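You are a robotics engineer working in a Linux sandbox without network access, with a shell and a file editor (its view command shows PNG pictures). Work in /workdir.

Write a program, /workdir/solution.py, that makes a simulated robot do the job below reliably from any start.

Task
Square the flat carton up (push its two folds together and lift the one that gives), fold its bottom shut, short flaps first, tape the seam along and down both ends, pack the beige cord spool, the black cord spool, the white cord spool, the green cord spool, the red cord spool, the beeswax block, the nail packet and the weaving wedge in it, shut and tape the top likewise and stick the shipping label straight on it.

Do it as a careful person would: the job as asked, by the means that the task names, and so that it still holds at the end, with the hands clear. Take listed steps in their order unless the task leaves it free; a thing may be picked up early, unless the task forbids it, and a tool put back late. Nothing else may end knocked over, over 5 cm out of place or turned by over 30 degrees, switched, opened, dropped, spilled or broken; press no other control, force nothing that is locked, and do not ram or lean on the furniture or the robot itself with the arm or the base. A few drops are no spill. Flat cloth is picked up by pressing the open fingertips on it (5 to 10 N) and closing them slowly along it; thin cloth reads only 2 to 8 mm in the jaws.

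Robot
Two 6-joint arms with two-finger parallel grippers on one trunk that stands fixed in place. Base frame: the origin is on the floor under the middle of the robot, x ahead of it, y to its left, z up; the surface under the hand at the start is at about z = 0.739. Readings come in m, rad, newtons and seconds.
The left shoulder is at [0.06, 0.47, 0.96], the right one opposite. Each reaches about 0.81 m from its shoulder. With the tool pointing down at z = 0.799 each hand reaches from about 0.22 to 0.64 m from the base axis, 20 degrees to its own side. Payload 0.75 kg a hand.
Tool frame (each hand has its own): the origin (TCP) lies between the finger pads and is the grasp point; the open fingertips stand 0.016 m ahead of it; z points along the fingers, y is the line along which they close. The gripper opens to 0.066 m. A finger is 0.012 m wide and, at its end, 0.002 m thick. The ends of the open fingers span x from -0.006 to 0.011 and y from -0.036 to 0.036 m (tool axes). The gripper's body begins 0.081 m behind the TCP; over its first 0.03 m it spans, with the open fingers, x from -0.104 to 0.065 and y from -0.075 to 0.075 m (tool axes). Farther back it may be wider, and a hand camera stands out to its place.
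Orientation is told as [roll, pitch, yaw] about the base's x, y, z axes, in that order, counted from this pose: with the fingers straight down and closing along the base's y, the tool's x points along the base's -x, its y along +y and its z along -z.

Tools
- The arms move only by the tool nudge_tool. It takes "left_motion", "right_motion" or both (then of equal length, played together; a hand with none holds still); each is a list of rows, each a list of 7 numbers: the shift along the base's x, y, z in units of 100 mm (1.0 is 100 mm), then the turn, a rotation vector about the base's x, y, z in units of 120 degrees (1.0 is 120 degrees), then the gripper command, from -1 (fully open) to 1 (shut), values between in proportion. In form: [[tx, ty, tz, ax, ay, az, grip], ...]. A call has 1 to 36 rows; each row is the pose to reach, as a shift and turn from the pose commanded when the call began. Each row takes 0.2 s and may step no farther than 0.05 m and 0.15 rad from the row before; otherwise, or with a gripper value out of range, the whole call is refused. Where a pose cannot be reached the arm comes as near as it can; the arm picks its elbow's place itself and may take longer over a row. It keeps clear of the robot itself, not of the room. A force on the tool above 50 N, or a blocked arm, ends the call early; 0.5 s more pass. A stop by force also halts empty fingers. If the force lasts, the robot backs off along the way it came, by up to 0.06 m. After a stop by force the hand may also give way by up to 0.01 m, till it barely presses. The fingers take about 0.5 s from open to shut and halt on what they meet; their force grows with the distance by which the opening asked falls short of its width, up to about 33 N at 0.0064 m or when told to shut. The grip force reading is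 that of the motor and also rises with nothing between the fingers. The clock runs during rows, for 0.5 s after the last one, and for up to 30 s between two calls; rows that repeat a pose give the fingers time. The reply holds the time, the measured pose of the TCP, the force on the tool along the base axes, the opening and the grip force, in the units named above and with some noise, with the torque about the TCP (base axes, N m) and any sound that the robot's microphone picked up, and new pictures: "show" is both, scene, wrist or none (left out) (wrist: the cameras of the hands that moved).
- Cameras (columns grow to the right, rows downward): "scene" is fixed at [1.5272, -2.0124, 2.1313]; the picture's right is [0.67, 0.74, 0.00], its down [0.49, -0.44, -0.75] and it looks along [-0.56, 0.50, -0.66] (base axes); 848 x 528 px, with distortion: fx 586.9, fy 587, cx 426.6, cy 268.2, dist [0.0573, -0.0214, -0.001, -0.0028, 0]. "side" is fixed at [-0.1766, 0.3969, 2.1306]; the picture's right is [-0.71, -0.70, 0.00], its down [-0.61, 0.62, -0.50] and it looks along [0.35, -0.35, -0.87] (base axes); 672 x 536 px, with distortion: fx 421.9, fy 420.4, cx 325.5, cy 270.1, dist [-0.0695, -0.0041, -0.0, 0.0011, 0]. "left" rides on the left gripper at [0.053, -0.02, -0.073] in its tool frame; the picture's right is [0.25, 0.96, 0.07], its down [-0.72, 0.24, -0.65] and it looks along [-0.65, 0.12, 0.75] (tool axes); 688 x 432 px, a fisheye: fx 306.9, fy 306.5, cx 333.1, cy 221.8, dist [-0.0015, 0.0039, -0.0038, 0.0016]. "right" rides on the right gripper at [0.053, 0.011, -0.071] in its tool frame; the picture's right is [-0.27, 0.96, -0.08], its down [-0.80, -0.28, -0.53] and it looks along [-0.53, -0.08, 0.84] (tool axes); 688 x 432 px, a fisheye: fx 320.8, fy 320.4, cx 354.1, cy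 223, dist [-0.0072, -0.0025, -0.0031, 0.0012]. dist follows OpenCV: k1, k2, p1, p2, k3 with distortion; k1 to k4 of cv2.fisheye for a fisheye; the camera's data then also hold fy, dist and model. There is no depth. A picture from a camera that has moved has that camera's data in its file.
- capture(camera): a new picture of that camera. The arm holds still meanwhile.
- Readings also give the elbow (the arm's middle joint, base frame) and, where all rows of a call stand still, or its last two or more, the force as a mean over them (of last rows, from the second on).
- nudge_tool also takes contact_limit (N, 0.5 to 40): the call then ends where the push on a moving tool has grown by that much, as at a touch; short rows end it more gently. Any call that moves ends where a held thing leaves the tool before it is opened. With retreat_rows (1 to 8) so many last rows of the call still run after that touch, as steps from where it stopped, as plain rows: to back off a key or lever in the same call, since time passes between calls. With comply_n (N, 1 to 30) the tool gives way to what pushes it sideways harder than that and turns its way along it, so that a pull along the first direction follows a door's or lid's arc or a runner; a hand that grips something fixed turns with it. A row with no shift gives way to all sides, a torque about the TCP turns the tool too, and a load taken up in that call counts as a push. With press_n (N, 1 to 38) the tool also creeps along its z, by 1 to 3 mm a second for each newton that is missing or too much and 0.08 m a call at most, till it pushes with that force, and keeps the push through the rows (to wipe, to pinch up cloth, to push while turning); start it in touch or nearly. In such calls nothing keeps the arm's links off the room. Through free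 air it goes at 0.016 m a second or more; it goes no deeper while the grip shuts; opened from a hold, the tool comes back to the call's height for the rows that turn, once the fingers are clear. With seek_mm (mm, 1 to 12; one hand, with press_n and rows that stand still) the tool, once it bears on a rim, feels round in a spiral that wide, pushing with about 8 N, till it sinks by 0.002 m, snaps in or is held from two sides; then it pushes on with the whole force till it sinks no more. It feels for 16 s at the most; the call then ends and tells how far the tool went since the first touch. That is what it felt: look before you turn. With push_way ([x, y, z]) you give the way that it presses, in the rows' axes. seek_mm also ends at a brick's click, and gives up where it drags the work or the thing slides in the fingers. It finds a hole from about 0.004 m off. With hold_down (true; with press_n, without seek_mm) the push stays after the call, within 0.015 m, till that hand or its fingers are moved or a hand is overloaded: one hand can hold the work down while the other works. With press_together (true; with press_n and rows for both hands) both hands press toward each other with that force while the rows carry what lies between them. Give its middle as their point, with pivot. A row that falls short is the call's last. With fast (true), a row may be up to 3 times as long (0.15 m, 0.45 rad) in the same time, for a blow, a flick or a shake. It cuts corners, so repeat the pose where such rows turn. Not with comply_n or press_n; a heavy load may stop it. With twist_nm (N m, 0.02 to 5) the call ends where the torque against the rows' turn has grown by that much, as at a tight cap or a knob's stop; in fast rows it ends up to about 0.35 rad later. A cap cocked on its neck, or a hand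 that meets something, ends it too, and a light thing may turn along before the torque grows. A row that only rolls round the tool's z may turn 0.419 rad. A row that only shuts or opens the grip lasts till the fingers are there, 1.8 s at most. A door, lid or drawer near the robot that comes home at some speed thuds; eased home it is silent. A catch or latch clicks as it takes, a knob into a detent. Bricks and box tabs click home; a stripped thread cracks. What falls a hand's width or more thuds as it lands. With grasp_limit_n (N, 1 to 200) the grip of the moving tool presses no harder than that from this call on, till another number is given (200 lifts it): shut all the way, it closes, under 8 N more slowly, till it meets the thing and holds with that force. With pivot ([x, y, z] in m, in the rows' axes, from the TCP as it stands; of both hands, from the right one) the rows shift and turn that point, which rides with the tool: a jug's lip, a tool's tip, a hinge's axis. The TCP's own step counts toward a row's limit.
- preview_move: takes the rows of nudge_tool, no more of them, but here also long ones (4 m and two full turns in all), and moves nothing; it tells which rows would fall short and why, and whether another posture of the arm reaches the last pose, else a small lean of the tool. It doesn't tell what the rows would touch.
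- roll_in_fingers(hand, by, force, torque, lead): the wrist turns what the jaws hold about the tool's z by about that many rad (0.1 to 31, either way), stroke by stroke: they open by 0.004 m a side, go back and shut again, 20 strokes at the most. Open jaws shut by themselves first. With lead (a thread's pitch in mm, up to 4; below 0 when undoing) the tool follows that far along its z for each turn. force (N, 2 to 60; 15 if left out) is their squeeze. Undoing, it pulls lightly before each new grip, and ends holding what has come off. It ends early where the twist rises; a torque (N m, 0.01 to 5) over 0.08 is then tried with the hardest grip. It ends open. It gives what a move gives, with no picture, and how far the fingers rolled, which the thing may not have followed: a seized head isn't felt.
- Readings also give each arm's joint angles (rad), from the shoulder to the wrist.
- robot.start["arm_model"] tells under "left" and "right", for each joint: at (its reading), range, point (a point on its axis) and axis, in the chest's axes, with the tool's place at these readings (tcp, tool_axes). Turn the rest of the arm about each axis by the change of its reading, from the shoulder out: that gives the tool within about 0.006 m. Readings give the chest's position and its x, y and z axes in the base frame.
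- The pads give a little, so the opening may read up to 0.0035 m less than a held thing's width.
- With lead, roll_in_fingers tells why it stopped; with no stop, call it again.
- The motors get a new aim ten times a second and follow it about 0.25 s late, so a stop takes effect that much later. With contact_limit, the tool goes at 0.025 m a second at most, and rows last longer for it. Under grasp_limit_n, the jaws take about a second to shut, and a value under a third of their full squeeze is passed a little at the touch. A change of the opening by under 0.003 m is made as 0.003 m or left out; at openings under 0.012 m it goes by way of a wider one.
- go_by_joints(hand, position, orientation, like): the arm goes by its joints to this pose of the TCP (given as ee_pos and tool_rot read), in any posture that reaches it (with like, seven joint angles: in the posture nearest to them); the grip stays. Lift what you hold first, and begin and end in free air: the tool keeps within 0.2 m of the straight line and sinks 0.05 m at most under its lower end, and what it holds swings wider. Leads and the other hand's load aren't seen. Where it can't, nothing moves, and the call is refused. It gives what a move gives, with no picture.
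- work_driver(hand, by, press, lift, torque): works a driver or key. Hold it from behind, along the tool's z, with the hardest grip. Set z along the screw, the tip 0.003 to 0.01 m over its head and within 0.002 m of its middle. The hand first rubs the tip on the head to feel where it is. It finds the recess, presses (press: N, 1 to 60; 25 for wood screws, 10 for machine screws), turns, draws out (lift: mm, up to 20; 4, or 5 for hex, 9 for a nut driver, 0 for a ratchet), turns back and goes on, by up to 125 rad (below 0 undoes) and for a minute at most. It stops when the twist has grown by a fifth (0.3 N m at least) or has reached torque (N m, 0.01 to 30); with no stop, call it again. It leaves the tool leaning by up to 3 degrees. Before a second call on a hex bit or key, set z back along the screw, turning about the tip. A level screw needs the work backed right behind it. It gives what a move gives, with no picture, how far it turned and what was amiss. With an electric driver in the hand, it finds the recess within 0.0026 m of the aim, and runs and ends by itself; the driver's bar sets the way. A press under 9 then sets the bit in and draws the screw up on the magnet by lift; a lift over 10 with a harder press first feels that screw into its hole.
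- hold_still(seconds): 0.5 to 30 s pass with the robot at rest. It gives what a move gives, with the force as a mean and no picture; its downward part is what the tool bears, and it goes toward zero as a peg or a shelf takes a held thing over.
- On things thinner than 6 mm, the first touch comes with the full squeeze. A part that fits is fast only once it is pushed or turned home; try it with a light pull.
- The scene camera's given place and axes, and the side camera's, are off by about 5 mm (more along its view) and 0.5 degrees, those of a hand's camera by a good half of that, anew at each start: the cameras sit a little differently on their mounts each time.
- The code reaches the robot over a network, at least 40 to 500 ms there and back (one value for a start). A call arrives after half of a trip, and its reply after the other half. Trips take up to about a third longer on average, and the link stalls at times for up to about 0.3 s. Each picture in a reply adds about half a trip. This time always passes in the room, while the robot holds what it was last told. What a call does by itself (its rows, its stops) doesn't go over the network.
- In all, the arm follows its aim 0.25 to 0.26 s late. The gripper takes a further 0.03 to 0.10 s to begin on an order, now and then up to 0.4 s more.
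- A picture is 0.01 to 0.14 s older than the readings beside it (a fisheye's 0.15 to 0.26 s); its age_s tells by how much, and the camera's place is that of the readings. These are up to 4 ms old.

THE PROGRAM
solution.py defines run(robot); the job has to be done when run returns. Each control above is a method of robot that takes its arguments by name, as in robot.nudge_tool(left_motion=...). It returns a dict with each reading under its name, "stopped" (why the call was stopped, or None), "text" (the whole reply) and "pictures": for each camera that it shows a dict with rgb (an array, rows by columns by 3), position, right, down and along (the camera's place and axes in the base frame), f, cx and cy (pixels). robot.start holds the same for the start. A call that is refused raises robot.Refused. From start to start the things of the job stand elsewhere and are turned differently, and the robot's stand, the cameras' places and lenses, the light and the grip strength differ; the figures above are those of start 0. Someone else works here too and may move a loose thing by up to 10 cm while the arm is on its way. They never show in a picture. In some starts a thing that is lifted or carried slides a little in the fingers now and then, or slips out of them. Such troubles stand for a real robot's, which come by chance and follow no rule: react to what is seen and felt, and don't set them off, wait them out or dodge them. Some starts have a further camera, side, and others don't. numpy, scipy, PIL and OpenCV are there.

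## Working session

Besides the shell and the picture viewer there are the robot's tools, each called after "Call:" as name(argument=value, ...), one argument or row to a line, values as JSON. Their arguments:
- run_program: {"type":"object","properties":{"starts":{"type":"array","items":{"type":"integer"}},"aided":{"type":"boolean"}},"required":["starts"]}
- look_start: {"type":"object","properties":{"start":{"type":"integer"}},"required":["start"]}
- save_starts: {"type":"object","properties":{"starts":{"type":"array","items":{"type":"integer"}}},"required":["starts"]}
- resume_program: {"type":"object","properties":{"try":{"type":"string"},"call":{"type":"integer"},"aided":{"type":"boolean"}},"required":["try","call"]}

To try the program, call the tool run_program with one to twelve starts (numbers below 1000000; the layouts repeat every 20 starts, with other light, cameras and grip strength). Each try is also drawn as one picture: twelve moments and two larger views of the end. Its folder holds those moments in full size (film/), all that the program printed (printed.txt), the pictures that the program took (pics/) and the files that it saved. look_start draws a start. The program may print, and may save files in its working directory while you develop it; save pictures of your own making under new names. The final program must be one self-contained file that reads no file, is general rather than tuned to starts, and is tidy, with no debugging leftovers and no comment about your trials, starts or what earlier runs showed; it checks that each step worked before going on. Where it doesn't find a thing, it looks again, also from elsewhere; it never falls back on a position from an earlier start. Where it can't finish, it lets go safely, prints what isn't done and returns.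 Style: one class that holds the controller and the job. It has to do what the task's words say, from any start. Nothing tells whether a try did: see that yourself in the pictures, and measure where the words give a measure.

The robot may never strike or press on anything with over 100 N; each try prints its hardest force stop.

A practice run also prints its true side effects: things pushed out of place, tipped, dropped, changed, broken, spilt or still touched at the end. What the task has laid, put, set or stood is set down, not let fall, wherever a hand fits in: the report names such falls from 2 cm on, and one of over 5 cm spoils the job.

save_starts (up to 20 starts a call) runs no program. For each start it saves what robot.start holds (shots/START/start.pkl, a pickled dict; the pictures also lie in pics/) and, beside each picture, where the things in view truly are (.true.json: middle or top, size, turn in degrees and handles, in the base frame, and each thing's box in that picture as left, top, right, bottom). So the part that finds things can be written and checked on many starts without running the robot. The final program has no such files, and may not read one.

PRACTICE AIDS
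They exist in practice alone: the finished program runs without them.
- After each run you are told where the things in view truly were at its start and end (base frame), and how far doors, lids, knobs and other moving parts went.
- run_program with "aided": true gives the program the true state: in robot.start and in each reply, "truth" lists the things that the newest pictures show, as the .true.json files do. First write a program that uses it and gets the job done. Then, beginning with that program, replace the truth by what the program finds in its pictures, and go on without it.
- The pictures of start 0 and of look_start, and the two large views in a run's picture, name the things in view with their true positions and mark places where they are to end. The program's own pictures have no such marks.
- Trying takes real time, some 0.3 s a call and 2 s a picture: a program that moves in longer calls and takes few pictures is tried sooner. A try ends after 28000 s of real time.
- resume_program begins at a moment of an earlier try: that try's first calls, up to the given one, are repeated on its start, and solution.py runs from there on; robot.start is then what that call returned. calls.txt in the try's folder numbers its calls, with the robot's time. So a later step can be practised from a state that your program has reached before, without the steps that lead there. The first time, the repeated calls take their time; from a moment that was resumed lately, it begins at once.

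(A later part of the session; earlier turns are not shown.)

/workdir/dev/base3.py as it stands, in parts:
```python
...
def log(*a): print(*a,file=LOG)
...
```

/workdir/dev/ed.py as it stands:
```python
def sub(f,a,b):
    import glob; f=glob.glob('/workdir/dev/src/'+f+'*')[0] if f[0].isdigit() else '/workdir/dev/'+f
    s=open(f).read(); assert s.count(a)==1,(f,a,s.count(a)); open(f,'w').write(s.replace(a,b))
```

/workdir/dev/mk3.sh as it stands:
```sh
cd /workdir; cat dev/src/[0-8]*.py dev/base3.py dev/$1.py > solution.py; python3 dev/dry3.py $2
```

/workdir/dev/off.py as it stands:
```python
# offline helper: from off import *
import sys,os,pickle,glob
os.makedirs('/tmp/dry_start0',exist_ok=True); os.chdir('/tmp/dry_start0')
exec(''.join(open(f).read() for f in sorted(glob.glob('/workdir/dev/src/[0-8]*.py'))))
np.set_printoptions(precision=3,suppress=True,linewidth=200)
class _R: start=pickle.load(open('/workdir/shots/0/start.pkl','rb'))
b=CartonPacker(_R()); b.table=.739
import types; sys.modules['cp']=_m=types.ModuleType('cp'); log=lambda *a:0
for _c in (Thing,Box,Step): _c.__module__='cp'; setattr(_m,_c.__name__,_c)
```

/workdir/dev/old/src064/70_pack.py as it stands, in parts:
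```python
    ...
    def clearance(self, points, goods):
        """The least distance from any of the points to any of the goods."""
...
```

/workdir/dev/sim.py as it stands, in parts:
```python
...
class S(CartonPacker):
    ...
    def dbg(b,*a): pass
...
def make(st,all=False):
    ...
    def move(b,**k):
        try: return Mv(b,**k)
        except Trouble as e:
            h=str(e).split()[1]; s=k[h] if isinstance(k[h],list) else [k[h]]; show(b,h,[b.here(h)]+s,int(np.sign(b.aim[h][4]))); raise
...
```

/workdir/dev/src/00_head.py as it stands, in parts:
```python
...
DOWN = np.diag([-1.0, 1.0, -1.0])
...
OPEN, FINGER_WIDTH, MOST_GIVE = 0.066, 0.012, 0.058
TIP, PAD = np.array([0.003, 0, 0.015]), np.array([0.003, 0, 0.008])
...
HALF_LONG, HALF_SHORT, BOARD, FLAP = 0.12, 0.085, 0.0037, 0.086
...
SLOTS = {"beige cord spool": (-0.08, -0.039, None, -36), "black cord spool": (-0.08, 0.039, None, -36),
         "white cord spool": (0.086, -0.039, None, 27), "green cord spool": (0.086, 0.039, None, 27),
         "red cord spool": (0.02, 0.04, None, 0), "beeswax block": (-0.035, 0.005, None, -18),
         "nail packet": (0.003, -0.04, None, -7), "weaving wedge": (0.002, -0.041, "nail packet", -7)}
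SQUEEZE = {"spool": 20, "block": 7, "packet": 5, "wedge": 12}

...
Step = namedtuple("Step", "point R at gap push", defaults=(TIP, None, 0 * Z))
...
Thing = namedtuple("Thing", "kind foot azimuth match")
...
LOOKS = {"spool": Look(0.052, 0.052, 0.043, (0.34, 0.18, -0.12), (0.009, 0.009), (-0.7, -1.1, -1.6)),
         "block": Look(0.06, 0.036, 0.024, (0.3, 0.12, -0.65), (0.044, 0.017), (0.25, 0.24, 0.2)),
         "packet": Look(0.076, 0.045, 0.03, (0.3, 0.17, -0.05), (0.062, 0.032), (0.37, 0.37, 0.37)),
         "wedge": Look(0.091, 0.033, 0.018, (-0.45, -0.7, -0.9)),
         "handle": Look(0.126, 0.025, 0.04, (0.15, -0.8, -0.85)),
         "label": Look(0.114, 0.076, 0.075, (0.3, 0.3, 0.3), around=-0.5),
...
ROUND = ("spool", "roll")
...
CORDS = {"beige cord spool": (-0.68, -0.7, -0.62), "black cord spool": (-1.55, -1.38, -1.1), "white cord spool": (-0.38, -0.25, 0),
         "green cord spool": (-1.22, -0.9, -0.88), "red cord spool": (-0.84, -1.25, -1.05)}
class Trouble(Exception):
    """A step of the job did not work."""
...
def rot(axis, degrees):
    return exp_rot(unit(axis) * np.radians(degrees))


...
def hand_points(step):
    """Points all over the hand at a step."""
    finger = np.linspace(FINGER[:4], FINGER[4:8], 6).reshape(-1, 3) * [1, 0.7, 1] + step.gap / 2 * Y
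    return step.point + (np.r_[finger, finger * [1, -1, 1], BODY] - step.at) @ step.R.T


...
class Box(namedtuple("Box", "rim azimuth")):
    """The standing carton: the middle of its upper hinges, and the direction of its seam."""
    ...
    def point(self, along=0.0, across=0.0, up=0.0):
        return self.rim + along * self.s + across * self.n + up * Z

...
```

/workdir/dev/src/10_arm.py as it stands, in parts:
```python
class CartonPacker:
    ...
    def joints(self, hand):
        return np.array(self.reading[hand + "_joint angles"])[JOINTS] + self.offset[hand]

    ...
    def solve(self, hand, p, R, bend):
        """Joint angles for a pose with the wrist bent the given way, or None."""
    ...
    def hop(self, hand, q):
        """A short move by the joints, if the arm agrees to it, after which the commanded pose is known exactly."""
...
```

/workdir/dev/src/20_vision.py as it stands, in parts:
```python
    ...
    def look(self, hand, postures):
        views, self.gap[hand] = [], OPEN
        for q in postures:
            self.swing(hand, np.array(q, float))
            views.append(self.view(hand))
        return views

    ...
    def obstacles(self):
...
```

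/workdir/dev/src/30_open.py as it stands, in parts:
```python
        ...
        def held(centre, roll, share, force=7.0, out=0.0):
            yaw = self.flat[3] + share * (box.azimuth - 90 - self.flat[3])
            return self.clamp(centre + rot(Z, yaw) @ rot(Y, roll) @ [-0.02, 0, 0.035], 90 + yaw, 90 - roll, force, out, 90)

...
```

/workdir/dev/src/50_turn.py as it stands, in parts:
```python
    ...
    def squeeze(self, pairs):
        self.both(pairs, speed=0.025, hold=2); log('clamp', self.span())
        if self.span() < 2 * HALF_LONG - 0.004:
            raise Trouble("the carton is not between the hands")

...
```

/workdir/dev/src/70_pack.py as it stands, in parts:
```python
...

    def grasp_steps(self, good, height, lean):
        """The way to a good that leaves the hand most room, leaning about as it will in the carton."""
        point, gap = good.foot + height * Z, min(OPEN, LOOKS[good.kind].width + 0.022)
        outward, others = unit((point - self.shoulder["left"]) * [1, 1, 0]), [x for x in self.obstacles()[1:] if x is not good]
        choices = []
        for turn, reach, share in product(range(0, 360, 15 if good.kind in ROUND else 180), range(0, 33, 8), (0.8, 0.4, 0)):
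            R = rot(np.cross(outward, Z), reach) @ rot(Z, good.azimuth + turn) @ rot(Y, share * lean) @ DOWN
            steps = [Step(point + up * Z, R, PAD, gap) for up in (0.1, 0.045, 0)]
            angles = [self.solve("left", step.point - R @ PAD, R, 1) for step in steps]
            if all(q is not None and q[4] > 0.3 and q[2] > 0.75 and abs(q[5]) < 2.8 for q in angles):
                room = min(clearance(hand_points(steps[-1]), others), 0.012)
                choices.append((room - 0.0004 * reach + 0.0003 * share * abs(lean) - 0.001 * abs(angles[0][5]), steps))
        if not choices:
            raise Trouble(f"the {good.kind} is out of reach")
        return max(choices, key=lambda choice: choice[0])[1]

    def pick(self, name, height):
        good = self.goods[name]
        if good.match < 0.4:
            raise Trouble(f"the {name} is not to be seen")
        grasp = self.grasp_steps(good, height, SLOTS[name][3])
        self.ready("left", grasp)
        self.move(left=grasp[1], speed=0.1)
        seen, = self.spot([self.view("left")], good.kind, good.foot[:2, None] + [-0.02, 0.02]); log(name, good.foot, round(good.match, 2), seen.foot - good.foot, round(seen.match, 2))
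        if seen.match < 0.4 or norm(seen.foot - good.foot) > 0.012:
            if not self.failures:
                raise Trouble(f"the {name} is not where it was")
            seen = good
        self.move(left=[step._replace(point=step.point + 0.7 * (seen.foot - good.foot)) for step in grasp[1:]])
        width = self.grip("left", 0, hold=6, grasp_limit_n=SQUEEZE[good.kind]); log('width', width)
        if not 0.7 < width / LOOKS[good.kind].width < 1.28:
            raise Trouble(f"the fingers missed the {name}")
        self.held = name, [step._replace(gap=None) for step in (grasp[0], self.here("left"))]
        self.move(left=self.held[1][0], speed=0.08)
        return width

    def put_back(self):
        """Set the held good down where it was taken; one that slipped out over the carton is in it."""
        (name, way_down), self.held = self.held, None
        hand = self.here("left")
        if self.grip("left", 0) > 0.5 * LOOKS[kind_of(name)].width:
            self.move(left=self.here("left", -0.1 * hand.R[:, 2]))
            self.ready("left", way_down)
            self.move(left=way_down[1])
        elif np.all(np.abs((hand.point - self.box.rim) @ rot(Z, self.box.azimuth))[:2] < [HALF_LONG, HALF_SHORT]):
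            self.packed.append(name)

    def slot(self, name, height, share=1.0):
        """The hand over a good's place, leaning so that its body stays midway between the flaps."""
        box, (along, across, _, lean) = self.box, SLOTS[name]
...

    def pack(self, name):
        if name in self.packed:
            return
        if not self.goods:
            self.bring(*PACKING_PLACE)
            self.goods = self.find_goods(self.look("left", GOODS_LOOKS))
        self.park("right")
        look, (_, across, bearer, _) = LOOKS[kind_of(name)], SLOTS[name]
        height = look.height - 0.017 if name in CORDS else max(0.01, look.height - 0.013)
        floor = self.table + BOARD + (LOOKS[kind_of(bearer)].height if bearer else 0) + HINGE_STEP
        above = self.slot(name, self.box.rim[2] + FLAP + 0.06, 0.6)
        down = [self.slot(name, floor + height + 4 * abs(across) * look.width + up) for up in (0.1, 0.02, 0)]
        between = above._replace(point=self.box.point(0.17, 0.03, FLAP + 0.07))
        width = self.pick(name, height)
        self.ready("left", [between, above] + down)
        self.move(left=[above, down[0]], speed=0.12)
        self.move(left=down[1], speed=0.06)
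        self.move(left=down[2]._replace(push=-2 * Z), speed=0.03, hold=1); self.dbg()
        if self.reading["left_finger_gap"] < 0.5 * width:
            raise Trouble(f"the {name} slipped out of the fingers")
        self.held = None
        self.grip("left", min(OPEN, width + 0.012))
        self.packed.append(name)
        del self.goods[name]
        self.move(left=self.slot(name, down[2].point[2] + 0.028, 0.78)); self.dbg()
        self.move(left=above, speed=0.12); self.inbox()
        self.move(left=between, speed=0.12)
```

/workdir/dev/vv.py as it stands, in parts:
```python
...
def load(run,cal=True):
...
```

```bash
cd /workdir && cat dev/src/10_arm.py dev/src/80_job.py
```

```text
class CartonPacker:
    def __init__(self, robot):
        self.robot = robot
        self.reading = robot.start
        self.table, self.flat, self.box, self.flaps = 0.739, None, None, np.zeros(2)
        self.box_views, self.seen_at = [], None
        self.opening, self.failures = 2, 0
        self.tools, self.goods, self.held, self.packed = [], {}, None, []
        self.has_gun, self.gun, self.gun_home = False, np.zeros(6), None
        self.taping, self.taped, self.sounds = False, False, ""
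        self.set_up_arms(robot.start)

    # ------------------------------------------------------------------ kinematics

    def set_up_arms(self, start):
        model = start["arm_model"]
        self.shoulder = {h: np.array(model[h]["point"][1]) + start["chest position"] for h in HANDS}
        self.range = {h: np.array(model[h]["range"])[JOINTS] for h in HANDS}
        self.offset = {h: np.zeros(6) for h in HANDS}
        self.mount = {h: np.zeros(6) for h in HANDS}
        self.aim = {h: self.joints(h) for h in HANDS}
        self.sent = dict(self.aim)
        self.trim = {h: np.zeros(6) for h in HANDS}
        self.lead = {h: np.zeros(6) for h in HANDS}
        self.push = {h: 0 * Z for h in HANDS}
        self.at = {h: TIP for h in HANDS}
        self.gap = {h: OPEN for h in HANDS}
        self.load = {h: (0.0, 0 * Z) for h in HANDS}

    def joints(self, hand):
        return np.array(self.reading[hand + "_joint angles"])[JOINTS] + self.offset[hand]

    def chain(self, hand, q):
        """TCP, tool axes, and a point on and the direction of each joint's axis."""
        mirror = -SIDE[hand]
        waist = exp_rot(mirror * q[0] * Z)
        forearm = waist @ exp_rot((q[1] + q[2]) * Y) @ exp_rot(mirror * q[3] * Z)
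        R = forearm @ exp_rot(q[4] * Y) @ exp_rot(mirror * q[5] * Z)
        shoulder = self.shoulder[hand]
        elbow = shoulder + UPPER_ARM * waist @ [np.sin(q[1] + CRANK), 0, np.cos(q[1] + CRANK)]
        wrist = elbow + FOREARM * forearm[:, 2]
        axes = [mirror * Z, waist[:, 1], waist[:, 1], mirror * forearm[:, 2], forearm[:, 1], mirror * R[:, 2]]
        return wrist + HAND * R[:, 2], R, np.array([shoulder, shoulder, elbow, wrist, wrist, wrist]), np.array(axes)

    def solve(self, hand, p, R, bend):
        """Joint angles for a pose with the wrist bent the given way, or None."""
        mirror = -SIDE[hand]
        d = p - HAND * R[:, 2] - self.shoulder[hand]
        span = norm(d)
        if not 0.1 < span < UPPER_ARM + FOREARM - 0.005:
            return None
        turn = np.arctan2(d[1], d[0])
        slope = np.arccos(d[2] / span)
        upper = slope - np.arccos((UPPER_ARM ** 2 + span ** 2 - FOREARM ** 2) / (2 * UPPER_ARM * span))
        fore = slope + np.arccos((FOREARM ** 2 + span ** 2 - UPPER_ARM ** 2) / (2 * FOREARM * span))
        W = (exp_rot(turn * Z) @ exp_rot(fore * Y)).T @ R
        q = np.array([mirror * turn, upper - CRANK, fore - upper + CRANK,
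                      mirror * np.arctan2(bend * W[1, 2], bend * W[0, 2]), bend * np.arccos(min(W[2, 2], 1)),
                      mirror * np.arctan2(bend * W[2, 1], -bend * W[2, 0])])
        low, high = self.range[hand].T + self.offset[hand]
        return q if np.all((low + 0.02 < q) & (q < high - 0.02)) else None

    def pose(self, hand):
        return self.chain(hand, self.joints(hand))[:2]

    def here(self, hand, shift=0 * Z, **changes):
        """The step that the hand was last sent to, shifted."""
        p, R = self.chain(hand, self.aim[hand])[:2]
        return Step(p + R @ self.at[hand] + shift, R, self.at[hand])._replace(**changes)

    def about_waist(self, hand, step, degrees):
        """A step turned outward by the arm's first joint alone, which keeps its height exactly."""
        turn = rot(Z, SIDE[hand] * degrees)
        return step._replace(point=self.shoulder[hand] + turn @ (step.point - self.shoulder[hand]), R=turn @ step.R)

    def nearest(self, hand, p, R, q):
        """The joint angles for a pose that lie nearest to q."""
        found = [x for x in (self.solve(hand, p, R, bend) for bend in (1, -1)) if x is not None]
        if not found:
            raise Trouble(f"the {hand} arm cannot reach {np.round(p, 3)}")
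        return min(found, key=lambda x: np.abs(x - q).max())

    def line(self, hand, q, step):
        """Joint angles along the straight way from q to a step; past a straight wrist, by the joints."""
        p, R = self.chain(hand, q)[:2]
        start, turn, way = p + R @ step.at, log_rot(step.R @ R.T), [q]
        for k in np.linspace(0, 1, self.rows_needed(hand, q, step, 0.1, 0.5) + 1)[1:]:
            turned = exp_rot(k * turn) @ R
            way.append(self.nearest(hand, start + k * (step.point - start) - turned @ step.at, turned, way[-1]))
        way, end = np.array(way), self.nearest(hand, step.point - step.R @ step.at, step.R, q)
        if np.abs(way[:, 4]).min() < 0.2 and np.abs(end - q)[3:].max() < 1.8:
            return np.array([q, end])
        if np.abs(np.diff(way, axis=0)).max() > 0.8:
            raise Trouble(f"the {hand} wrist cannot follow the way to {np.round(step.point, 3)}")
        return way

    def rows_needed(self, hand, q, step, speed, spin):
        p, R = self.chain(hand, q)[:2]
        return int(max(norm(step.point - p - R @ step.at) / (0.2 * speed), norm(step.point - step.R @ step.at - p) / 0.03,
                       norm(log_rot(step.R @ R.T)) / (0.2 * spin)) + 1)

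    def strides(self, hand, line):
        """The rows that the joints need for a line; stretched out under a load, the shoulder lifts only slowly."""
        lift = -np.diff(np.maximum(line[:, 1], 0.4)).min() * (len(line) - 1) if self.load[hand][0] else 0
        return max(*np.abs(np.diff(line, axis=0)).sum(0) / STRIDE, lift / 0.014) + 1

    def posture(self, hand, steps, bends=(1, -1)):
        """Joint angles for the first step from which the arm follows all the others with the least travel."""
        found = []
        for bend in bends:
            way = [self.aim[hand], self.solve(hand, steps[0].point - steps[0].R @ steps[0].at, steps[0].R, bend)]
            if way[1] is None:
                continue
            try:
                for step in steps[1:]:
                    way.extend(self.line(hand, way[-1], step))
            except Trouble:
                continue
            found.append((np.abs(np.diff(way[1:], axis=0)).sum() + 0.5 * np.abs(way[1] - way[0]).sum(), way[1]))
        if not found:
            raise Trouble(f"the {hand} arm has no posture for the way from {np.round(steps[0].point, 3)}")
        return min(found, key=lambda choice: choice[0])[1]

    # ------------------------------------------------------------------ motion

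    def command(self, hand, q):
        """The pose to ask for, so that the soft joints come to q against friction, load and push."""
        p, R, points, axes = self.chain(hand, q)
        weight, centre = self.load[hand]
        torque = np.cross(axes, p + R @ self.at[hand] - points) @ self.push[hand]
        torque /= max(1, norm(self.chain(hand, q + torque / STIFFNESS)[0] - p) / MOST_GIVE)
        torque += np.cross(axes, p + R @ centre - points)[:, 2] * weight
        self.lead[hand] = np.clip(self.lead[hand] + 3 * (q - self.aim[hand]), -LAG, LAG)
        self.aim[hand] = q
        self.sent[hand] = np.clip(q - self.offset[hand] + self.trim[hand] + self.lead[hand] - SAG + torque / STIFFNESS,
                                  *self.range[hand].T)
        return self.chain(hand, self.sent[hand])[:2]

    def play(self, ways, **options):
        """Play rows of (joint angles, gap, push, point of push) for one hand or both."""
        for first in range(0, max(map(len, ways.values())), 36):
            motions = {}
            for hand, way in ways.items():
                p0, R0 = self.chain(hand, self.sent[hand])[:2]
                rows = motions[hand + "_motion"] = []
                for q, self.gap[hand], self.push[hand], self.at[hand] in way[first:first + 36]:
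                    p, R = self.command(hand, q)
                    rows.append([*(p - p0) * 10, *log_rot(R @ R0.T) / np.radians(120), 1 - 2 * self.gap[hand] / OPEN])
            strides = np.concatenate([np.diff(rows, axis=0, prepend=0) for rows in motions.values()])
            fast = bool(norm(strides[:, :3]).max() > 0.49 or norm(strides[:, 3:6]).max() > 0.071)
            self.reading = self.robot.nudge_tool(**motions, **options, fast=fast)
            self.sounds += self.reading["text"].partition("heard:")[2].partition("\n")[0]
            if self.reading["stopped"] or "out of reach" in self.reading["text"]:
                for hand in ways:
                    self.aim[hand], self.trim[hand], self.push[hand] = self.joints(hand), np.zeros(6), 0 * Z
                    self.sent[hand] = self.aim[hand] - self.offset[hand]
                raise Trouble(self.reading["stopped"] or "a move fell short")

    def move(self, left=None, right=None, speed=0.05, spin=0.5, hold=0, **options):
        """Straight moves through steps; the hands reach steps of the same number together."""
        steps = {h: s if isinstance(s, list) else [s] for h, s in zip(HANDS, (left, right)) if s is not None}
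        ways = {h: [(self.aim[h], self.gap[h], self.push[h], self.at[h])] for h in steps}
        for k in range(max(map(len, steps.values()))):
            goals = {h: s[min(k, len(s) - 1)] for h, s in steps.items()}
            lines = {h: self.line(h, ways[h][-1][0], s) for h, s in goals.items()}
            rows = int(max(max(self.rows_needed(h, lines[h][0], s, speed, spin), norm(s.push - ways[h][-1][2]) / 3 + 1,
                               self.strides(h, lines[h])) for h, s in goals.items()))
            for hand, step in goals.items():
                _, gap, push, _ = ways[hand][-1]
                along = interp1d(np.linspace(0, 1, len(lines[hand])), lines[hand], axis=0)
                ways[hand] += [(along(k), gap if step.gap is None else step.gap, push + k * (step.push - push), step.at)
                               for k in np.linspace(0, 1, rows + 1)[1:]]
        self.play({h: way[1:] + way[-1:] * hold for h, way in ways.items()}, **options)

    def hop(self, hand, q):
        """A short move by the joints, if the arm agrees to it, after which the commanded pose is known exactly."""
        before, self.trim[hand], self.push[hand] = self.sent[hand], np.zeros(6), 0 * Z
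        p, R = self.command(hand, q)
        try:
            self.reading = self.robot.go_by_joints(hand=hand, position=list(p), like=list(np.insert(self.sent[hand], 2, 0)),
                                                   orientation=list(Rotation.from_matrix(R @ DOWN).as_euler("xyz")))
        except self.robot.Refused:
            self.sent[hand] = before; log('HOP REFUSED')

    def park(self, hand):
        if not np.allclose(self.aim[hand], PARK):
            self.swing(hand, np.array(PARK))
            self.hop(hand, self.aim[hand])

    def swing(self, hand, q):
        """Move all joints evenly to q, with the shoulder raised on the way as far as it takes to clear the things."""
        def way(lift, rows):
            return [start + k * (q - start) - lift * np.sin(np.pi * k) * np.eye(6)[1] for k in np.linspace(0, 1, rows + 1)]

        def room(lift):
            steps = [Step(*self.chain(hand, angles)[:2], 0 * Z, self.gap[hand]) for angles in way(lift, 16)]
            return sum(min(clearance(hand_points(step), self.obstacles()), 0.025) for step in steps) - 0.01 * lift

        start, self.trim[hand] = self.aim[hand], np.zeros(6)
        lift = max((0, 0.1, 0.2, 0.35, 0.5), key=room)
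        poses = [self.chain(hand, angles) for angles in way(lift, 10)]
        paces = [max(norm(a[0] - b[0]) / 0.035, norm(log_rot(a[1] @ b[1].T)) / 0.11) for a, b in zip(poses, poses[1:])]
        rows = int(max(10 * max(paces), *np.abs(q - start) / STRIDE) + 1)
        self.play({hand: [(angles, self.gap[hand], 0 * Z, self.at[hand]) for angles in way(lift, rows)[1:]]})

    def ready(self, hand, steps, bends=(1, -1)):
        """Swing through free air to the first of the steps."""
        self.at[hand] = steps[0].at
        if steps[0].gap is not None:
            self.gap[hand] = steps[0].gap
        self.swing(hand, self.posture(hand, steps, bends))

    def ready_both(self, pairs):
        for k, hand in enumerate(HANDS):
            self.ready(hand, [pair[k] for pair in pairs])

    def both(self, pairs, **options):
        self.move(left=[pair[0] for pair in pairs], right=[pair[1] for pair in pairs], **options)

    def level(self, hand):
        """Take out, by the shoulder, the error in height that friction has left."""
        for _ in range(12):
            error = self.miss(hand)[2]
            if abs(error) < 0.0008:
                return
            self.trim[hand] = self.trim[hand] + np.copysign(max(2 * abs(error), 0.003), error) * np.eye(6)[1]
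            self.grip(hand, self.gap[hand], hold=1)

    def miss(self, hand):
        """How far the hand's working point is from where it was sent."""
        p, R = self.pose(hand)
        return p + R @ self.at[hand] - self.here(hand).point

    def grip(self, hand, gap, hold=3, **options):
        self.play({hand: [(self.aim[hand], gap, self.push[hand], self.at[hand])] * hold}, **options)
        return self.reading[hand + "_finger_gap"]


    # ------------------------------------------------------------------ the job

    def withdraw(self):
        """Put down what the hands hold and take them clear of the work."""
        for hand in HANDS:
            self.hop(hand, self.joints(hand))
        if self.held:
            self.put_back()
        if self.taping:
            self.lift_gun()
        if self.has_gun:
            self.return_gun()
        for hand in HANDS:
            self.grip(hand, max(self.gap[hand], min(OPEN, self.reading[hand + "_finger_gap"] + 0.012)))
            with suppress(Trouble):
                self.move(**{hand: self.here(hand, 0.05 * Z - 0.04 * self.here(hand).R[:, 2])})
            self.park(hand)
        self.goods = {}

    def attempt(self, step):
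        for self.failures in range(ATTEMPTS):
            try:
                if self.failures:
                    self.withdraw()
                step()
                return True
            except (Trouble, self.robot.Refused) as trouble:
                self.note(trouble)
        with suppress(Trouble, self.robot.Refused):
            self.withdraw()
        return False

    def steps(self):
        return [("find the things", self.survey), ("square the carton up", self.square_up), ("fold the bottom", self.fold),
                ("tape the bottom", partial(self.tape, "bottom")), ("turn the carton over", self.turn_over),
                *((f"pack the {name}", partial(self.pack, name)) for name in SLOTS),
                ("fold the top", self.fold), ("tape the top", partial(self.tape, "top")), ("stick the label on", self.label)]

    def work(self):
        steps = self.steps()
        while steps and self.attempt(steps[0][1]):
            del steps[0]
        if steps:
            print("Not done:", ", ".join(name for name, _ in steps))
```

```bash
cd /workdir && cat dev/sim.py | head -60; ls shots | tr '\n' ' '; python3 - <<'E'
import json,glob,numpy as np
D=[]
for d in sorted(glob.glob('shots/*')):
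    seen={}
    for f in glob.glob(d+'/pics/*.true.json'):
        j=json.load(open(f))
        for t in (j if isinstance(j,list) else j.get('things',[])):
            seen[t['name']]=t
    for n,t in seen.items():
        if any(k in n for k in('spool','block','packet','wedge')):
            p=t.get('middle') or t.get('top'); D.append((np.hypot(p[0]-.06,p[1]-.47),n,d,t.get('size')))
D.sort(reverse=True)
print(len(D),[round(x[0],3) for x in D[:25]])
print([x[3] for x in D if 'wedge' in x[1]][:4])
E
```

```text
# kinematic dry run against the true obstacles of all layouts: from sim import *; b=make(st); ...; report()
import sys; sys.path.insert(0,'/workdir/dev')
import off
from off import *
O=pickle.load(open('/workdir/dev/obs.pkl','rb')); off.log=lambda *a:0; W={}
ALL=[Thing(*t)._replace(match=st) for st in O for t in O[st][1]]
class S(CartonPacker):
    def command(b,h,q):
        p,R=b.chain(h,q)[:2]; P=hand_points(Step(p,R,0*Z,b.gap[h])); f=sys._getframe()
        while f.f_code.co_name in('command','play','move','both','swing','ready','ready_both','look','grip','settle'): f=f.f_back
        D=[('table',P[48:,2].min()-b.table,''),('platform',np.maximum(P[:,0]-.2,P[:,2]-.833).min(),'')]
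        if P[:,2].min()<b.table+.09 and b.check: P=P[P[:,2]<b.table+.09]; D+=[(t.kind,clearance(P,[t._replace(foot=np.r_[t.foot[:2],b.table])]),t.match) for t in b.obs if norm(P-t.foot).min()<.13]
        if sys._getframe(2).f_code.co_name=='swing':
            A=hand_points(Step(p,R,0*Z,b.gap[h])); o=HANDS[h=='left']
            if b.box or b.opening>25: D.append(('BOX',clearance(A,b.obstacles()[-1:]),''))
            D.append(('HAND',norm(A[::3,None]-hand_points(Step(*b.chain(o,b.aim[o])[:2],0*Z,b.gap[o]))[::2]).min()-.02,''))
        for n,d,st in D:
            k=(f.f_code.co_name,f.f_lineno-f.f_code.co_firstlineno,h[0],n)
            if d<b.margin and d<W.get(k,(1,))[0]: W[k]=(d,st)
        return super().command(h,q)
    def dbg(b,*a): pass
    troll=tgun=cap=say=inbox=tlabel=dbg
    def view(b,h,**k): return None
    def fit(b,v,f,s,g,*a): return np.array(g,float),1
    def grip(b,h,gap,*a,**k):
        f=sys._getframe(1); w=LOOKS[f.f_locals['good'].kind].width if 'good' in f.f_locals else .022
        super().grip(h,gap or w,*a,**k); return w
    def find_flat(b): [b.look(h,CARTON_LOOKS[5:6]) for h in HANDS]; b.flat=b.flat+b.jit*np.random.uniform(-1,1,4)*[.015,.03,0,5]*(b.opening>25)
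    jit=0
    def gun_sits_well(b): return True
    def shows_tape(b,v): return True
    def span(b): return {'crack_open':.41-.012*(abs(b.push['left'][1])<9.5),'squeeze':.25}[sys._getframe(1).f_code.co_name]
    def lay_tape(b): super().lay_tape(); return True
    def find_tools(b,v): return b.tools
    def spot(b,v,kind,a): return [min((t._replace(match=1) for t in b.goods.values()),key=lambda t:norm(t.foot[:2]-a.mean(1)))]
    def find_box(b,hands=HANDS): [b.look(h,BOX_LOOKS) for h in hands]; b.flaps=flaps()
def flaps():
    f=sys._getframe(2); n=f.f_code.co_name; n=f.f_back.f_code.co_name+'_' if n=='bring' else n
    return np.array([{'fold':46,'tape_seam_':46,'tape_':90,'label_':90}.get(n,0)]*2)
def make(st,all=False):
    class R:
        start=off._R.start
        def nudge_tool(s,**k):
            o=dict(b.reading); o['text']='heard: rip snap'; o['stopped']=None
            for h in HANDS: o[h+'_joint angles']=np.insert(b.aim[h],2,0)
            b.fast+=k.get('fast',0); b.t+=.7+.2*len(k.get('left_motion',k.get('right_motion',[])))+k.get('seconds',0)
            o['time']=b.t; return o
        hold_still=go_by_joints=nudge_tool
    b=S(R()); b.flat=O[st][0]; b.table=b.flat[2]; T=[Thing(*t)._replace(match=st) for t in O[st][1]]; b.obs=ALL if all else T; b.tools=[t for k in('label','handle','feeder','roll') for t in T if t.kind==k]; b.goods=dict(zip(SLOTS,[t._replace(match=1) for k in('spool','block','packet','wedge') for t in T if t.kind==k])); b.margin=.008; b.t=b.fast=0; b.check=True
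    b.aim={h:np.array(PARK,float) for h in HANDS}; return b
def report():
    for k,v in W.items(): print(*k,'%d'%(v[0]*1000),'st',v[1],end=' | ')
    print(); W.clear()
def show(b,h,steps,bend):
    r=b.range[h]; b.range[h]=r*0+[-9,9]; Q=[b.solve(h,s.point-s.R@s.at,s.R,bend) for s in steps]; b.range[h]=r
    print(h,bend,'off',b.offset[h][3:].round(2),*[q if q is None else '(%.1f %.1f %.1f)'%tuple(q[3:]) for q in Q])
def verbose():
    P=S.posture; Mv=S.move
    def posture(b,h,steps,*a):
        try: return P(b,h,steps,*a)
0 1 10 11 12 13 14 15 16 17 18 19 2 3 4 5 6 7 8 9 Traceback (most recent call last):
  File "<stdin>", line 11, in <module>
TypeError: 'NoneType' object is not subscriptable
```

```bash
cd /workdir && cat dev/simall.py; python3 - <<'E'
import json,glob,numpy as np
f=glob.glob('shots/3/pics/*scene*.true.json')[0]
j=json.load(open(f))
for t in (j if isinstance(j,list) else j.get('things',[])):
    if any(k in t['name'] for k in('block','packet','wedge')): print(t)
E
python3 - <<'E'
import pickle,numpy as np
O=pickle.load(open('/workdir/dev/obs.pkl','rb'))
D=sorted([(round(np.hypot(t[1][0]-.06,t[1][1]-.47),3),st) for st in O for t in O[st][1] if t[0] in('spool','block','packet','wedge')],reverse=True)
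print(len(D),[d[0] for d in D[:30]],[d[0] for d in D[-6:]])
E
```

```text
import sys; sys.path.insert(0,'/workdir/dev')
from sim import *
for st in eval(sys.argv[1]):
    b=make(st); b.margin=.004
    for name,step in b.steps()[1:]:
        try: step()
        except Trouble as e: print(name,e)
        b.obs=b.tools+[*b.goods.values()]
        if name[:4]in('fold','tape'): b.flaps=np.ones(2)*(46 if name[0]=='f' else 90)
    for k in list(W):
        if k[0] in('take_gun','return_gun') and k[3]=='handle' or k[0]=='pick' and k[1]>8 or k[0]==k[3]=='label': del W[k]
    print(st,round(b.t),end=' '); report()
{'name': 'beeswax block', 'centre': [0.622, 0.322, 0.754], 'size': [0.061, 0.036, 0.023], 'yaw': 97.0, 'tilt': 0, 'foot_top_z': [0.742, 0.766], 'box': [206, 313, 231, 330]}
{'name': 'nail packet', 'centre': [0.423, 0.511, 0.758], 'size': [0.078, 0.047, 0.032], 'yaw': 27.0, 'tilt': 0, 'foot_top_z': [0.742, 0.774], 'box': [177, 418, 221, 450]}
{'name': 'weaving wedge', 'centre': [0.517, 0.281, 0.753], 'size': [0.085, 0.026, 0.021], 'yaw': 91.0, 'tilt': 0, 'foot_top_z': [0.742, 0.764], 'box': [251, 326, 272, 347]}
160 [np.float64(0.64), np.float64(0.639), np.float64(0.628), np.float64(0.628), np.float64(0.625), np.float64(0.624), np.float64(0.617), np.float64(0.609), np.float64(0.606), np.float64(0.6), np.float64(0.594), np.float64(0.582), np.float64(0.581), np.float64(0.581), np.float64(0.581), np.float64(0.579), np.float64(0.579), np.float64(0.577), np.float64(0.576), np.float64(0.573), np.float64(0.572), np.float64(0.57), np.float64(0.567), np.float64(0.567), np.float64(0.566), np.float64(0.559), np.float64(0.546), np.float64(0.546), np.float64(0.544), np.float64(0.537)] [np.float64(0.251), np.float64(0.248), np.float64(0.223), np.float64(0.213), np.float64(0.209), np.float64(0.199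)]
```

```bash
cd /workdir && cat dev/ed.py && python3 - <<'E'
import sys; sys.path.insert(0,'dev')
from ed import sub
s=open('dev/src/70_pack.py').read()
a=s.index('    def grasp_steps'); b=s.index('    def pick')
s=s[:a]+'''    def grasp_steps(self, good, lean):
        """The way to a good that leaves the hand most room, with the jaws level and leaning about as they will in the carton."""
        gap, others = min(OPEN, LOOKS[good.kind].width + 0.02), [x for x in self.obstacles()[1:] if x is not good]
        choices = []
        for turn, cant, tilt in product(range(0, 360, 15 if good.kind in ROUND else 180), range(-24, 25, 6), range(-32, 33, 8)):
            R = rot(Z, good.azimuth + turn) @ rot(X, cant) @ rot(Y, tilt) @ DOWN
            height = TIP_HEIGHT[good.kind] - hand_points(Step(0 * Z, R, PAD, gap))[:, 2].min()
            steps = [Step(good.foot + (height + up) * Z, R, PAD, gap) for up in (0.1, 0.045, 0)]
            angles = [self.solve("left", step.point - R @ PAD, R, 1) for step in steps]
            if all(q is not None and q[4] > 0.3 and q[2] > 0.7 and abs(q[5]) < 2.8 for q in angles):
                room = min(clearance(hand_points(steps[-1]), others), 0.012)
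                choices.append((room - 0.0007 * abs(cant) - 0.0003 * abs(tilt - 0.8 * lean) - 0.001 * abs(angles[0][5]), steps))
        if not choices:
            raise Trouble(f"the {good.kind} is out of reach")
        return max(choices, key=lambda choice: choice[0])[1]

'''+s[b:]
open('dev/src/70_pack.py','w').write(s)
sub('70','def pick(self, name, height):','def pick(self, name):\n        """Lift a good; gives its width and how high above its foot it is held."""')
sub('70','self.grasp_steps(good, height, SLOTS[name][3])','self.grasp_steps(good, SLOTS[name][3])')
sub('70','''        return width

    def put_back''','''        return width, grasp[2].point[2] - good.foot[2]

    def put_back''')
sub('70','''            self.packed.append(name)

    def slot''','''            self.packed.append(name)
            self.move(left=self.over_slot(name))

    def slot''')
sub('70','''    def pack(self, name):''','''    def over_slot(self, name):
        return self.slot(name, self.box.rim[2] + FLAP + 0.06, 0.6)

    def pack(self, name):''')
sub('70','''        height = look.height - 0.017 if name in CORDS else max(0.01, look.height - 0.013)
''','''        width, height = self.pick(name)
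''')
sub('70','''        above = self.slot(name, self.box.rim[2] + FLAP + 0.06, 0.6)
        down''','''        above = self.over_slot(name)
        down''')
sub('70','''        width = self.pick(name, height)
''','')
sub('70','''        self.move(left=down[2]._replace(push=-2 * Z), speed=0.03, hold=1); self.dbg()
''','''        try:
            self.move(left=down[2]._replace(push=-2 * Z), speed=0.03, hold=1); self.dbg()
        except Trouble:  # a good that settles in the fingers as it lands ends the move
            self.hop("left", self.joints("left")); log('SETTLED')
''')
sub('00','''SQUEEZE = {"spool": 20, "block": 7, "packet": 5, "wedge": 12}''','''SQUEEZE = {"spool": 20, "block": 10, "packet": 5, "wedge": 16}
TIP_HEIGHT = {"spool": 0.018, "block": 0.008, "packet": 0.01, "wedge": 0.004}''')
E
sh dev/mk3.sh f19 0; cat dev/fz.sh; cat > /tmp/t1.py <<'E'
import sys,time; sys.path.insert(0,'/workdir/dev')
from sim import *
b=make(3); b.box=Box(np.array([.365,.055,b.table+.105]),118)
for kind,lean in(('wedge',-7),('spool',-36),('spool',27)):
  for az in range(0,180,30 if kind=='wedge' else 200):
    for xy in ((.636,.19),(.68,.3),(.27,.45)):
        g=Thing(kind,np.array([*xy,b.table]),az,1); b.goods={}
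        t=time.time()
        try: s=b.grasp_steps(g,lean)[-1]; print(kind[0],az,xy[0],'cant %.0f tilt %.0f h %.0f (%.1fs)'%(np.degrees(np.arcsin(s.R[2,1])),np.degrees(np.arcsin(s.R[2,0])),1000*(s.point[2]-b.table),time.time()-t),end=' | ')
        except Trouble as e: print(e,end=' | ')
    print()
E
python3 /tmp/t1.py
```

```text
def sub(f,a,b):
    import glob; f=glob.glob('/workdir/dev/src/'+f+'*')[0] if f[0].isdigit() else '/workdir/dev/'+f
    s=open(f).read(); assert s.count(a)==1,(f,a,s.count(a)); open(f,'w').write(s.replace(a,b))
dry END 0

python3 /workdir/dev/fuzz.py ${1:-0} ${2:-20} > /tmp/fz.txt 2>&1; head -2 /tmp/fz.txt | cut -c1-300; grep -E '::|Error' /tmp/fz.txt | cut -c1-200
w 0 0.636 cant 0 tilt -32 h 13 (0.0s) | w 0 0.68 cant 0 tilt 32 h 13 (0.0s) | w 0 0.27 cant 0 tilt 8 h 12 (0.1s) | 
w 30 0.636 cant -6 tilt -32 h 16 (0.0s) | w 30 0.68 cant 6 tilt 32 h 16 (0.0s) | w 30 0.27 cant 0 tilt -8 h 12 (0.0s) | 
w 60 0.636 cant -18 tilt -15 h 21 (0.0s) | w 60 0.68 cant -18 tilt -30 h 21 (0.0s) | w 60 0.27 cant -6 tilt -8 h 15 (0.1s) | 
w 90 0.636 cant 18 tilt -8 h 20 (0.0s) | w 90 0.68 cant 24 tilt 0 h 22 (0.0s) | w 90 0.27 cant -12 tilt -8 h 17 (0.1s) | 
w 120 0.636 cant 18 tilt -15 h 21 (0.0s) | w 120 0.68 cant 18 tilt -30 h 21 (0.0s) | w 120 0.27 cant 6 tilt -8 h 15 (0.1s) | 
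w 150 0.636 cant 0 tilt -32 h 13 (0.0s) | w 150 0.68 cant -6 tilt 32 h 16 (0.0s) | w 150 0.27 cant 0 tilt 16 h 12 (0.0s) | 
s 0 0.636 cant 0 tilt -32 h 27 (0.3s) | s 0 0.68 cant 0 tilt 32 h 27 (0.3s) | s 0 0.27 cant 0 tilt -32 h 27 (0.6s) | 
s 0 0.636 cant 0 tilt 24 h 26 (0.3s) | s 0 0.68 cant 0 tilt 32 h 27 (0.3s) | s 0 0.27 cant 0 tilt 24 h 26 (0.6s) | 
```

```bash
cd /workdir && ls; d=$(ls -d */087*47* 2>/dev/null | head -1); echo $d; ls $d | head; grep -n "wedge" $d/printed.txt | cut -c1-160 | head -8; ls $d/pics | tail -30 | tr '\n' ' '
```

```text
dev
pics
runs
shots
solution.py
start0
runs/087_start47
c00_right.jpg
c01_right.jpg
c02_right.jpg
c03_right.jpg
c04_right.jpg
c05_right.jpg
c06_right.jpg
c07_right.jpg
c08_right.jpg
c09_right.jpg
745_left.json 745_left.png 748_left.json 748_left.png 751_left.json 751_left.png 759_left.json 759_left.png 774_left.json 774_left.png 777_left.json 777_left.png 780_right.json 780_right.png 783_right.json 783_right.png 787_left.json 787_left.png 790_left.json 790_left.png 793_left.json 793_left.png 796_left.json 796_left.png 799_left.json 799_left.png 802_left.json 802_left.png 810_left.json 810_left.png 
```

```bash
cd /workdir && python3 -c "
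import cv2
a=cv2.imread('runs/087_start47/pics/810_left.png'); cv2.imwrite('/tmp/m.png',a)"
```

```text
(no output)
```

View /tmp/m.png

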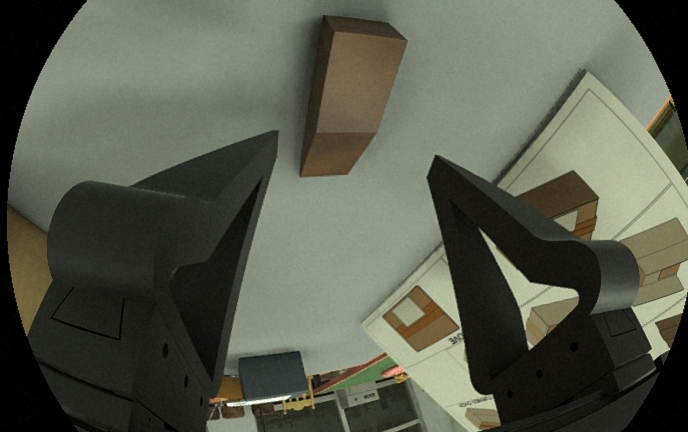

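```bash
cd /workdir && python3 - <<'E'
import sys; sys.path.insert(0,'dev')
from ed import sub
sub('00','''SQUEEZE = {"spool": 20, "block": 10, "packet": 5, "wedge": 16}
TIP_HEIGHT = {"spool": 0.018, "block": 0.008, "packet": 0.01, "wedge": 0.004}''','''
# How the goods are taken: the jaws' opening, the lower fingertip's height over the table, and the squeeze.
Grasp = namedtuple("Grasp", "gap height squeeze")
GRASPS = {"spool": Grasp(OPEN, 0.018, 20), "block": Grasp(0.056, 0.007, 10), "packet": Grasp(OPEN, 0.009, 5), "wedge": Grasp(0.047, 0.003, 16)}''')
sub('70','min(OPEN, LOOKS[good.kind].width + 0.02), [x','GRASPS[good.kind].gap, [x')
sub('70','TIP_HEIGHT[good.kind]','GRASPS[good.kind].height')
sub('70','SQUEEZE[good.kind]','GRASPS[good.kind].squeeze')
sub('70','range(-24, 25, 6)','range(-24, 25, 4)')
sub('70','q[2] > 0.7 ','q[2] > 0.6 ')
E
sh dev/mk3.sh f19 0; python3 /tmp/t1.py | cut -c1-150; grep -n "def troll" -A14 dev/base3.py; cat dev/tr.py | head -30
```

```text
dry END 0

w 0 0.636 cant 0 tilt -32 h 12 (0.0s) | w 0 0.68 cant 0 tilt 32 h 12 (0.0s) | w 0 0.27 cant 0 tilt 8 h 11 (0.1s) | 
w 30 0.636 cant 0 tilt 32 h 12 (0.0s) | w 30 0.68 cant 8 tilt 32 h 15 (0.0s) | w 30 0.27 cant 0 tilt -8 h 11 (0.1s) | 
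w 60 0.636 cant 16 tilt 8 h 17 (0.0s) | w 60 0.68 cant -20 tilt -30 h 20 (0.0s) | w 60 0.27 cant -4 tilt -16 h 13 (0.1s) | 
w 90 0.636 cant 20 tilt -8 h 19 (0.0s) | w 90 0.68 cant 24 tilt 0 h 20 (0.0s) | w 90 0.27 cant -8 tilt 0 h 13 (0.1s) | 
w 120 0.636 cant 12 tilt -31 h 17 (0.0s) | w 120 0.68 cant 24 tilt -22 h 21 (0.0s) | w 120 0.27 cant 4 tilt -16 h 13 (0.1s) | 
w 150 0.636 cant 4 tilt -32 h 13 (0.0s) | w 150 0.68 cant 20 tilt -30 h 20 (0.0s) | w 150 0.27 cant 4 tilt -8 h 12 (0.1s) | 
s 0 0.636 cant 0 tilt -32 h 27 (0.4s) | s 0 0.68 cant 0 tilt 32 h 27 (0.4s) | s 0 0.27 cant 0 tilt -32 h 27 (0.9s) | 
s 0 0.636 cant 0 tilt 24 h 26 (0.4s) | s 0 0.68 cant 0 tilt 32 h 27 (0.4s) | s 0 0.27 cant 0 tilt 24 h 26 (0.9s) | 
# tr.py run a b : per call truth of box and hands
import sys; sys.path.insert(0,'/workdir/dev')
from off import *
S=pickle.load(open(f'/workdir/runs/{sys.argv[1]}/state.pkl','rb')); I=lambda v:str((np.array(v)*1000).round().astype(int).tolist()).replace(' ','')
for n in range(int(sys.argv[2]),int(sys.argv[3])+1):
    b.__dict__.update(S[n]); T=b.T; i=T.get('inside',{})
    print(n,'t%.0f'%b.reading['time'],*['%s%s%s F%s g%.0f'%(h[0],I(b.here(h).point-b.table*Z),I(b.miss(h)),I(np.array(b.reading[h+'_wrist_force'])/1000),b.reading[h+'_finger_gap']*1000) for h in HANDS if len(sys.argv)<5 or h[0] in sys.argv[4]],i and I(i['top']),i.get('yaw'),T.get('flat carton',{}).get('tilt'),*sorted('%s=%.0f'%(n[0]+n.split()[1][0].upper(),t['now']) for n,t in T.items() if 'now' in t and abs(t['now'])>.5 and abs(t['now']-90)>.6))
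```

```bash
cd /workdir; grep -rn "def troll" -A16 dev/*.py | cut -d- -f3- | cut -c1-260 | head -24
```

```text
(no output)
```

```bash
cd /workdir && cat dev/rl.sh; sh dev/rl.sh 087_start46 1036 1046; python3 dev/tr.py 087_start46 1039 1043; ls runs/087_start46 | tr '\n' ' ' | cut -c1-600
```

```text
# rl.sh run a b : compact roller log between call numbers
awk -v a=$2 -v b=$3 '/^#[0-9]+ /{n=substr($1,2)+0} n>=a&&n<=b&&/aim|^gun \[|WHOLE|^tape/' /workdir/runs/$1/log.txt | sed -E 's/np.float64//g; s/\.0//g; s/[(),]//g; s/\[ +/[/g; s/aim |true |pivtw |tilt -?[0-9]+ //g; s/miss //' | tr -s ' '
#1036 -40 5 [-138 0 -1] [7 2 0] [-129 4 3] [-2 -2] 2 
#1038 14 [-98 0 28] [1 -2 -4] [-90 -1 25] [-2 -2] 2 
#1039 14 0 7 [-98 0 12] [3 -1 -4] [-90 0 9] [-2 -2] 3 
#1040 14 2 10 [-50 0 8] [1 -1 -1] [-44 -2 9] [-1 -1] 4 
#1042 16 2 10 [30 0 8] [2 0 -2] [36 -14 9] [3 -2] 5 snap
#1043 20 1 10 [113 0 8] [-5 0 -2] [112 -15 9] [3 -2] 5 snap
#1044 69 [146 0 -7] [2 1 -2] [155 -13 -13] [4 -1] 5 snap
#1046 69 -3 [136 0 -7] [-7 0 -9] [136 -14 -19] [3 -1] 5 snap
1039 t2656 l[348,54,108][-3,0,2] F[-4,4,21] g66 r[468,-24,120][-3,0,-4] F[0,0,4] g22 [386,25,751] -34.0 90
1040 t2659 l[348,54,108][-3,0,1] F[-5,5,21] g66 r[428,2,116][-1,0,-1] F[4,3,5] g22 [386,25,751] -34.0 90
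1041 t2666 l[394,96,108][0,4,1] F[-5,7,27] g66 r[428,2,116][-6,1,-2] F[3,2,5] g22 [386,25,751] -34.0 90
1042 t2669 l[394,96,108][0,4,1] F[-5,7,26] g66 r[361,46,116][-1,1,-2] F[0,-5,7] g22 [386,25,751] -34.0 90
1043 t2673 l[394,96,108][0,4,1] F[-5,7,26] g66 r[291,91,116][4,-3,-2] F[1,-4,8] g22 [386,25,751] -34.0 90
c00_right.jpg c01_right.jpg c02_right.jpg c03_right.jpg c04_right.jpg c05_right.jpg c06_right.jpg c07_right.jpg c08_right.jpg c09_right.jpg c100_left.jpg c101_left.jpg c102_left.jpg c103_left.jpg c104_left.jpg c105_left.jpg c106_left.jpg c107_left.jpg c108_left.jpg c109_left.jpg c10_right.jpg c110_left.jpg c111_left.jpg c112_left.jpg c113_left.jpg c114_left.jpg c115_left.jpg c116_left.jpg c117_left.jpg c118_left.jpg c119_right.jpg c11_right.jpg c120_right.jpg c121_left.jpg c122_left.jpg c123_right.jpg c124_right.jpg c125_right.jpg c126_right.jpg c127_left.jpg c128_left.jpg c129_right.jpg c12_l
```

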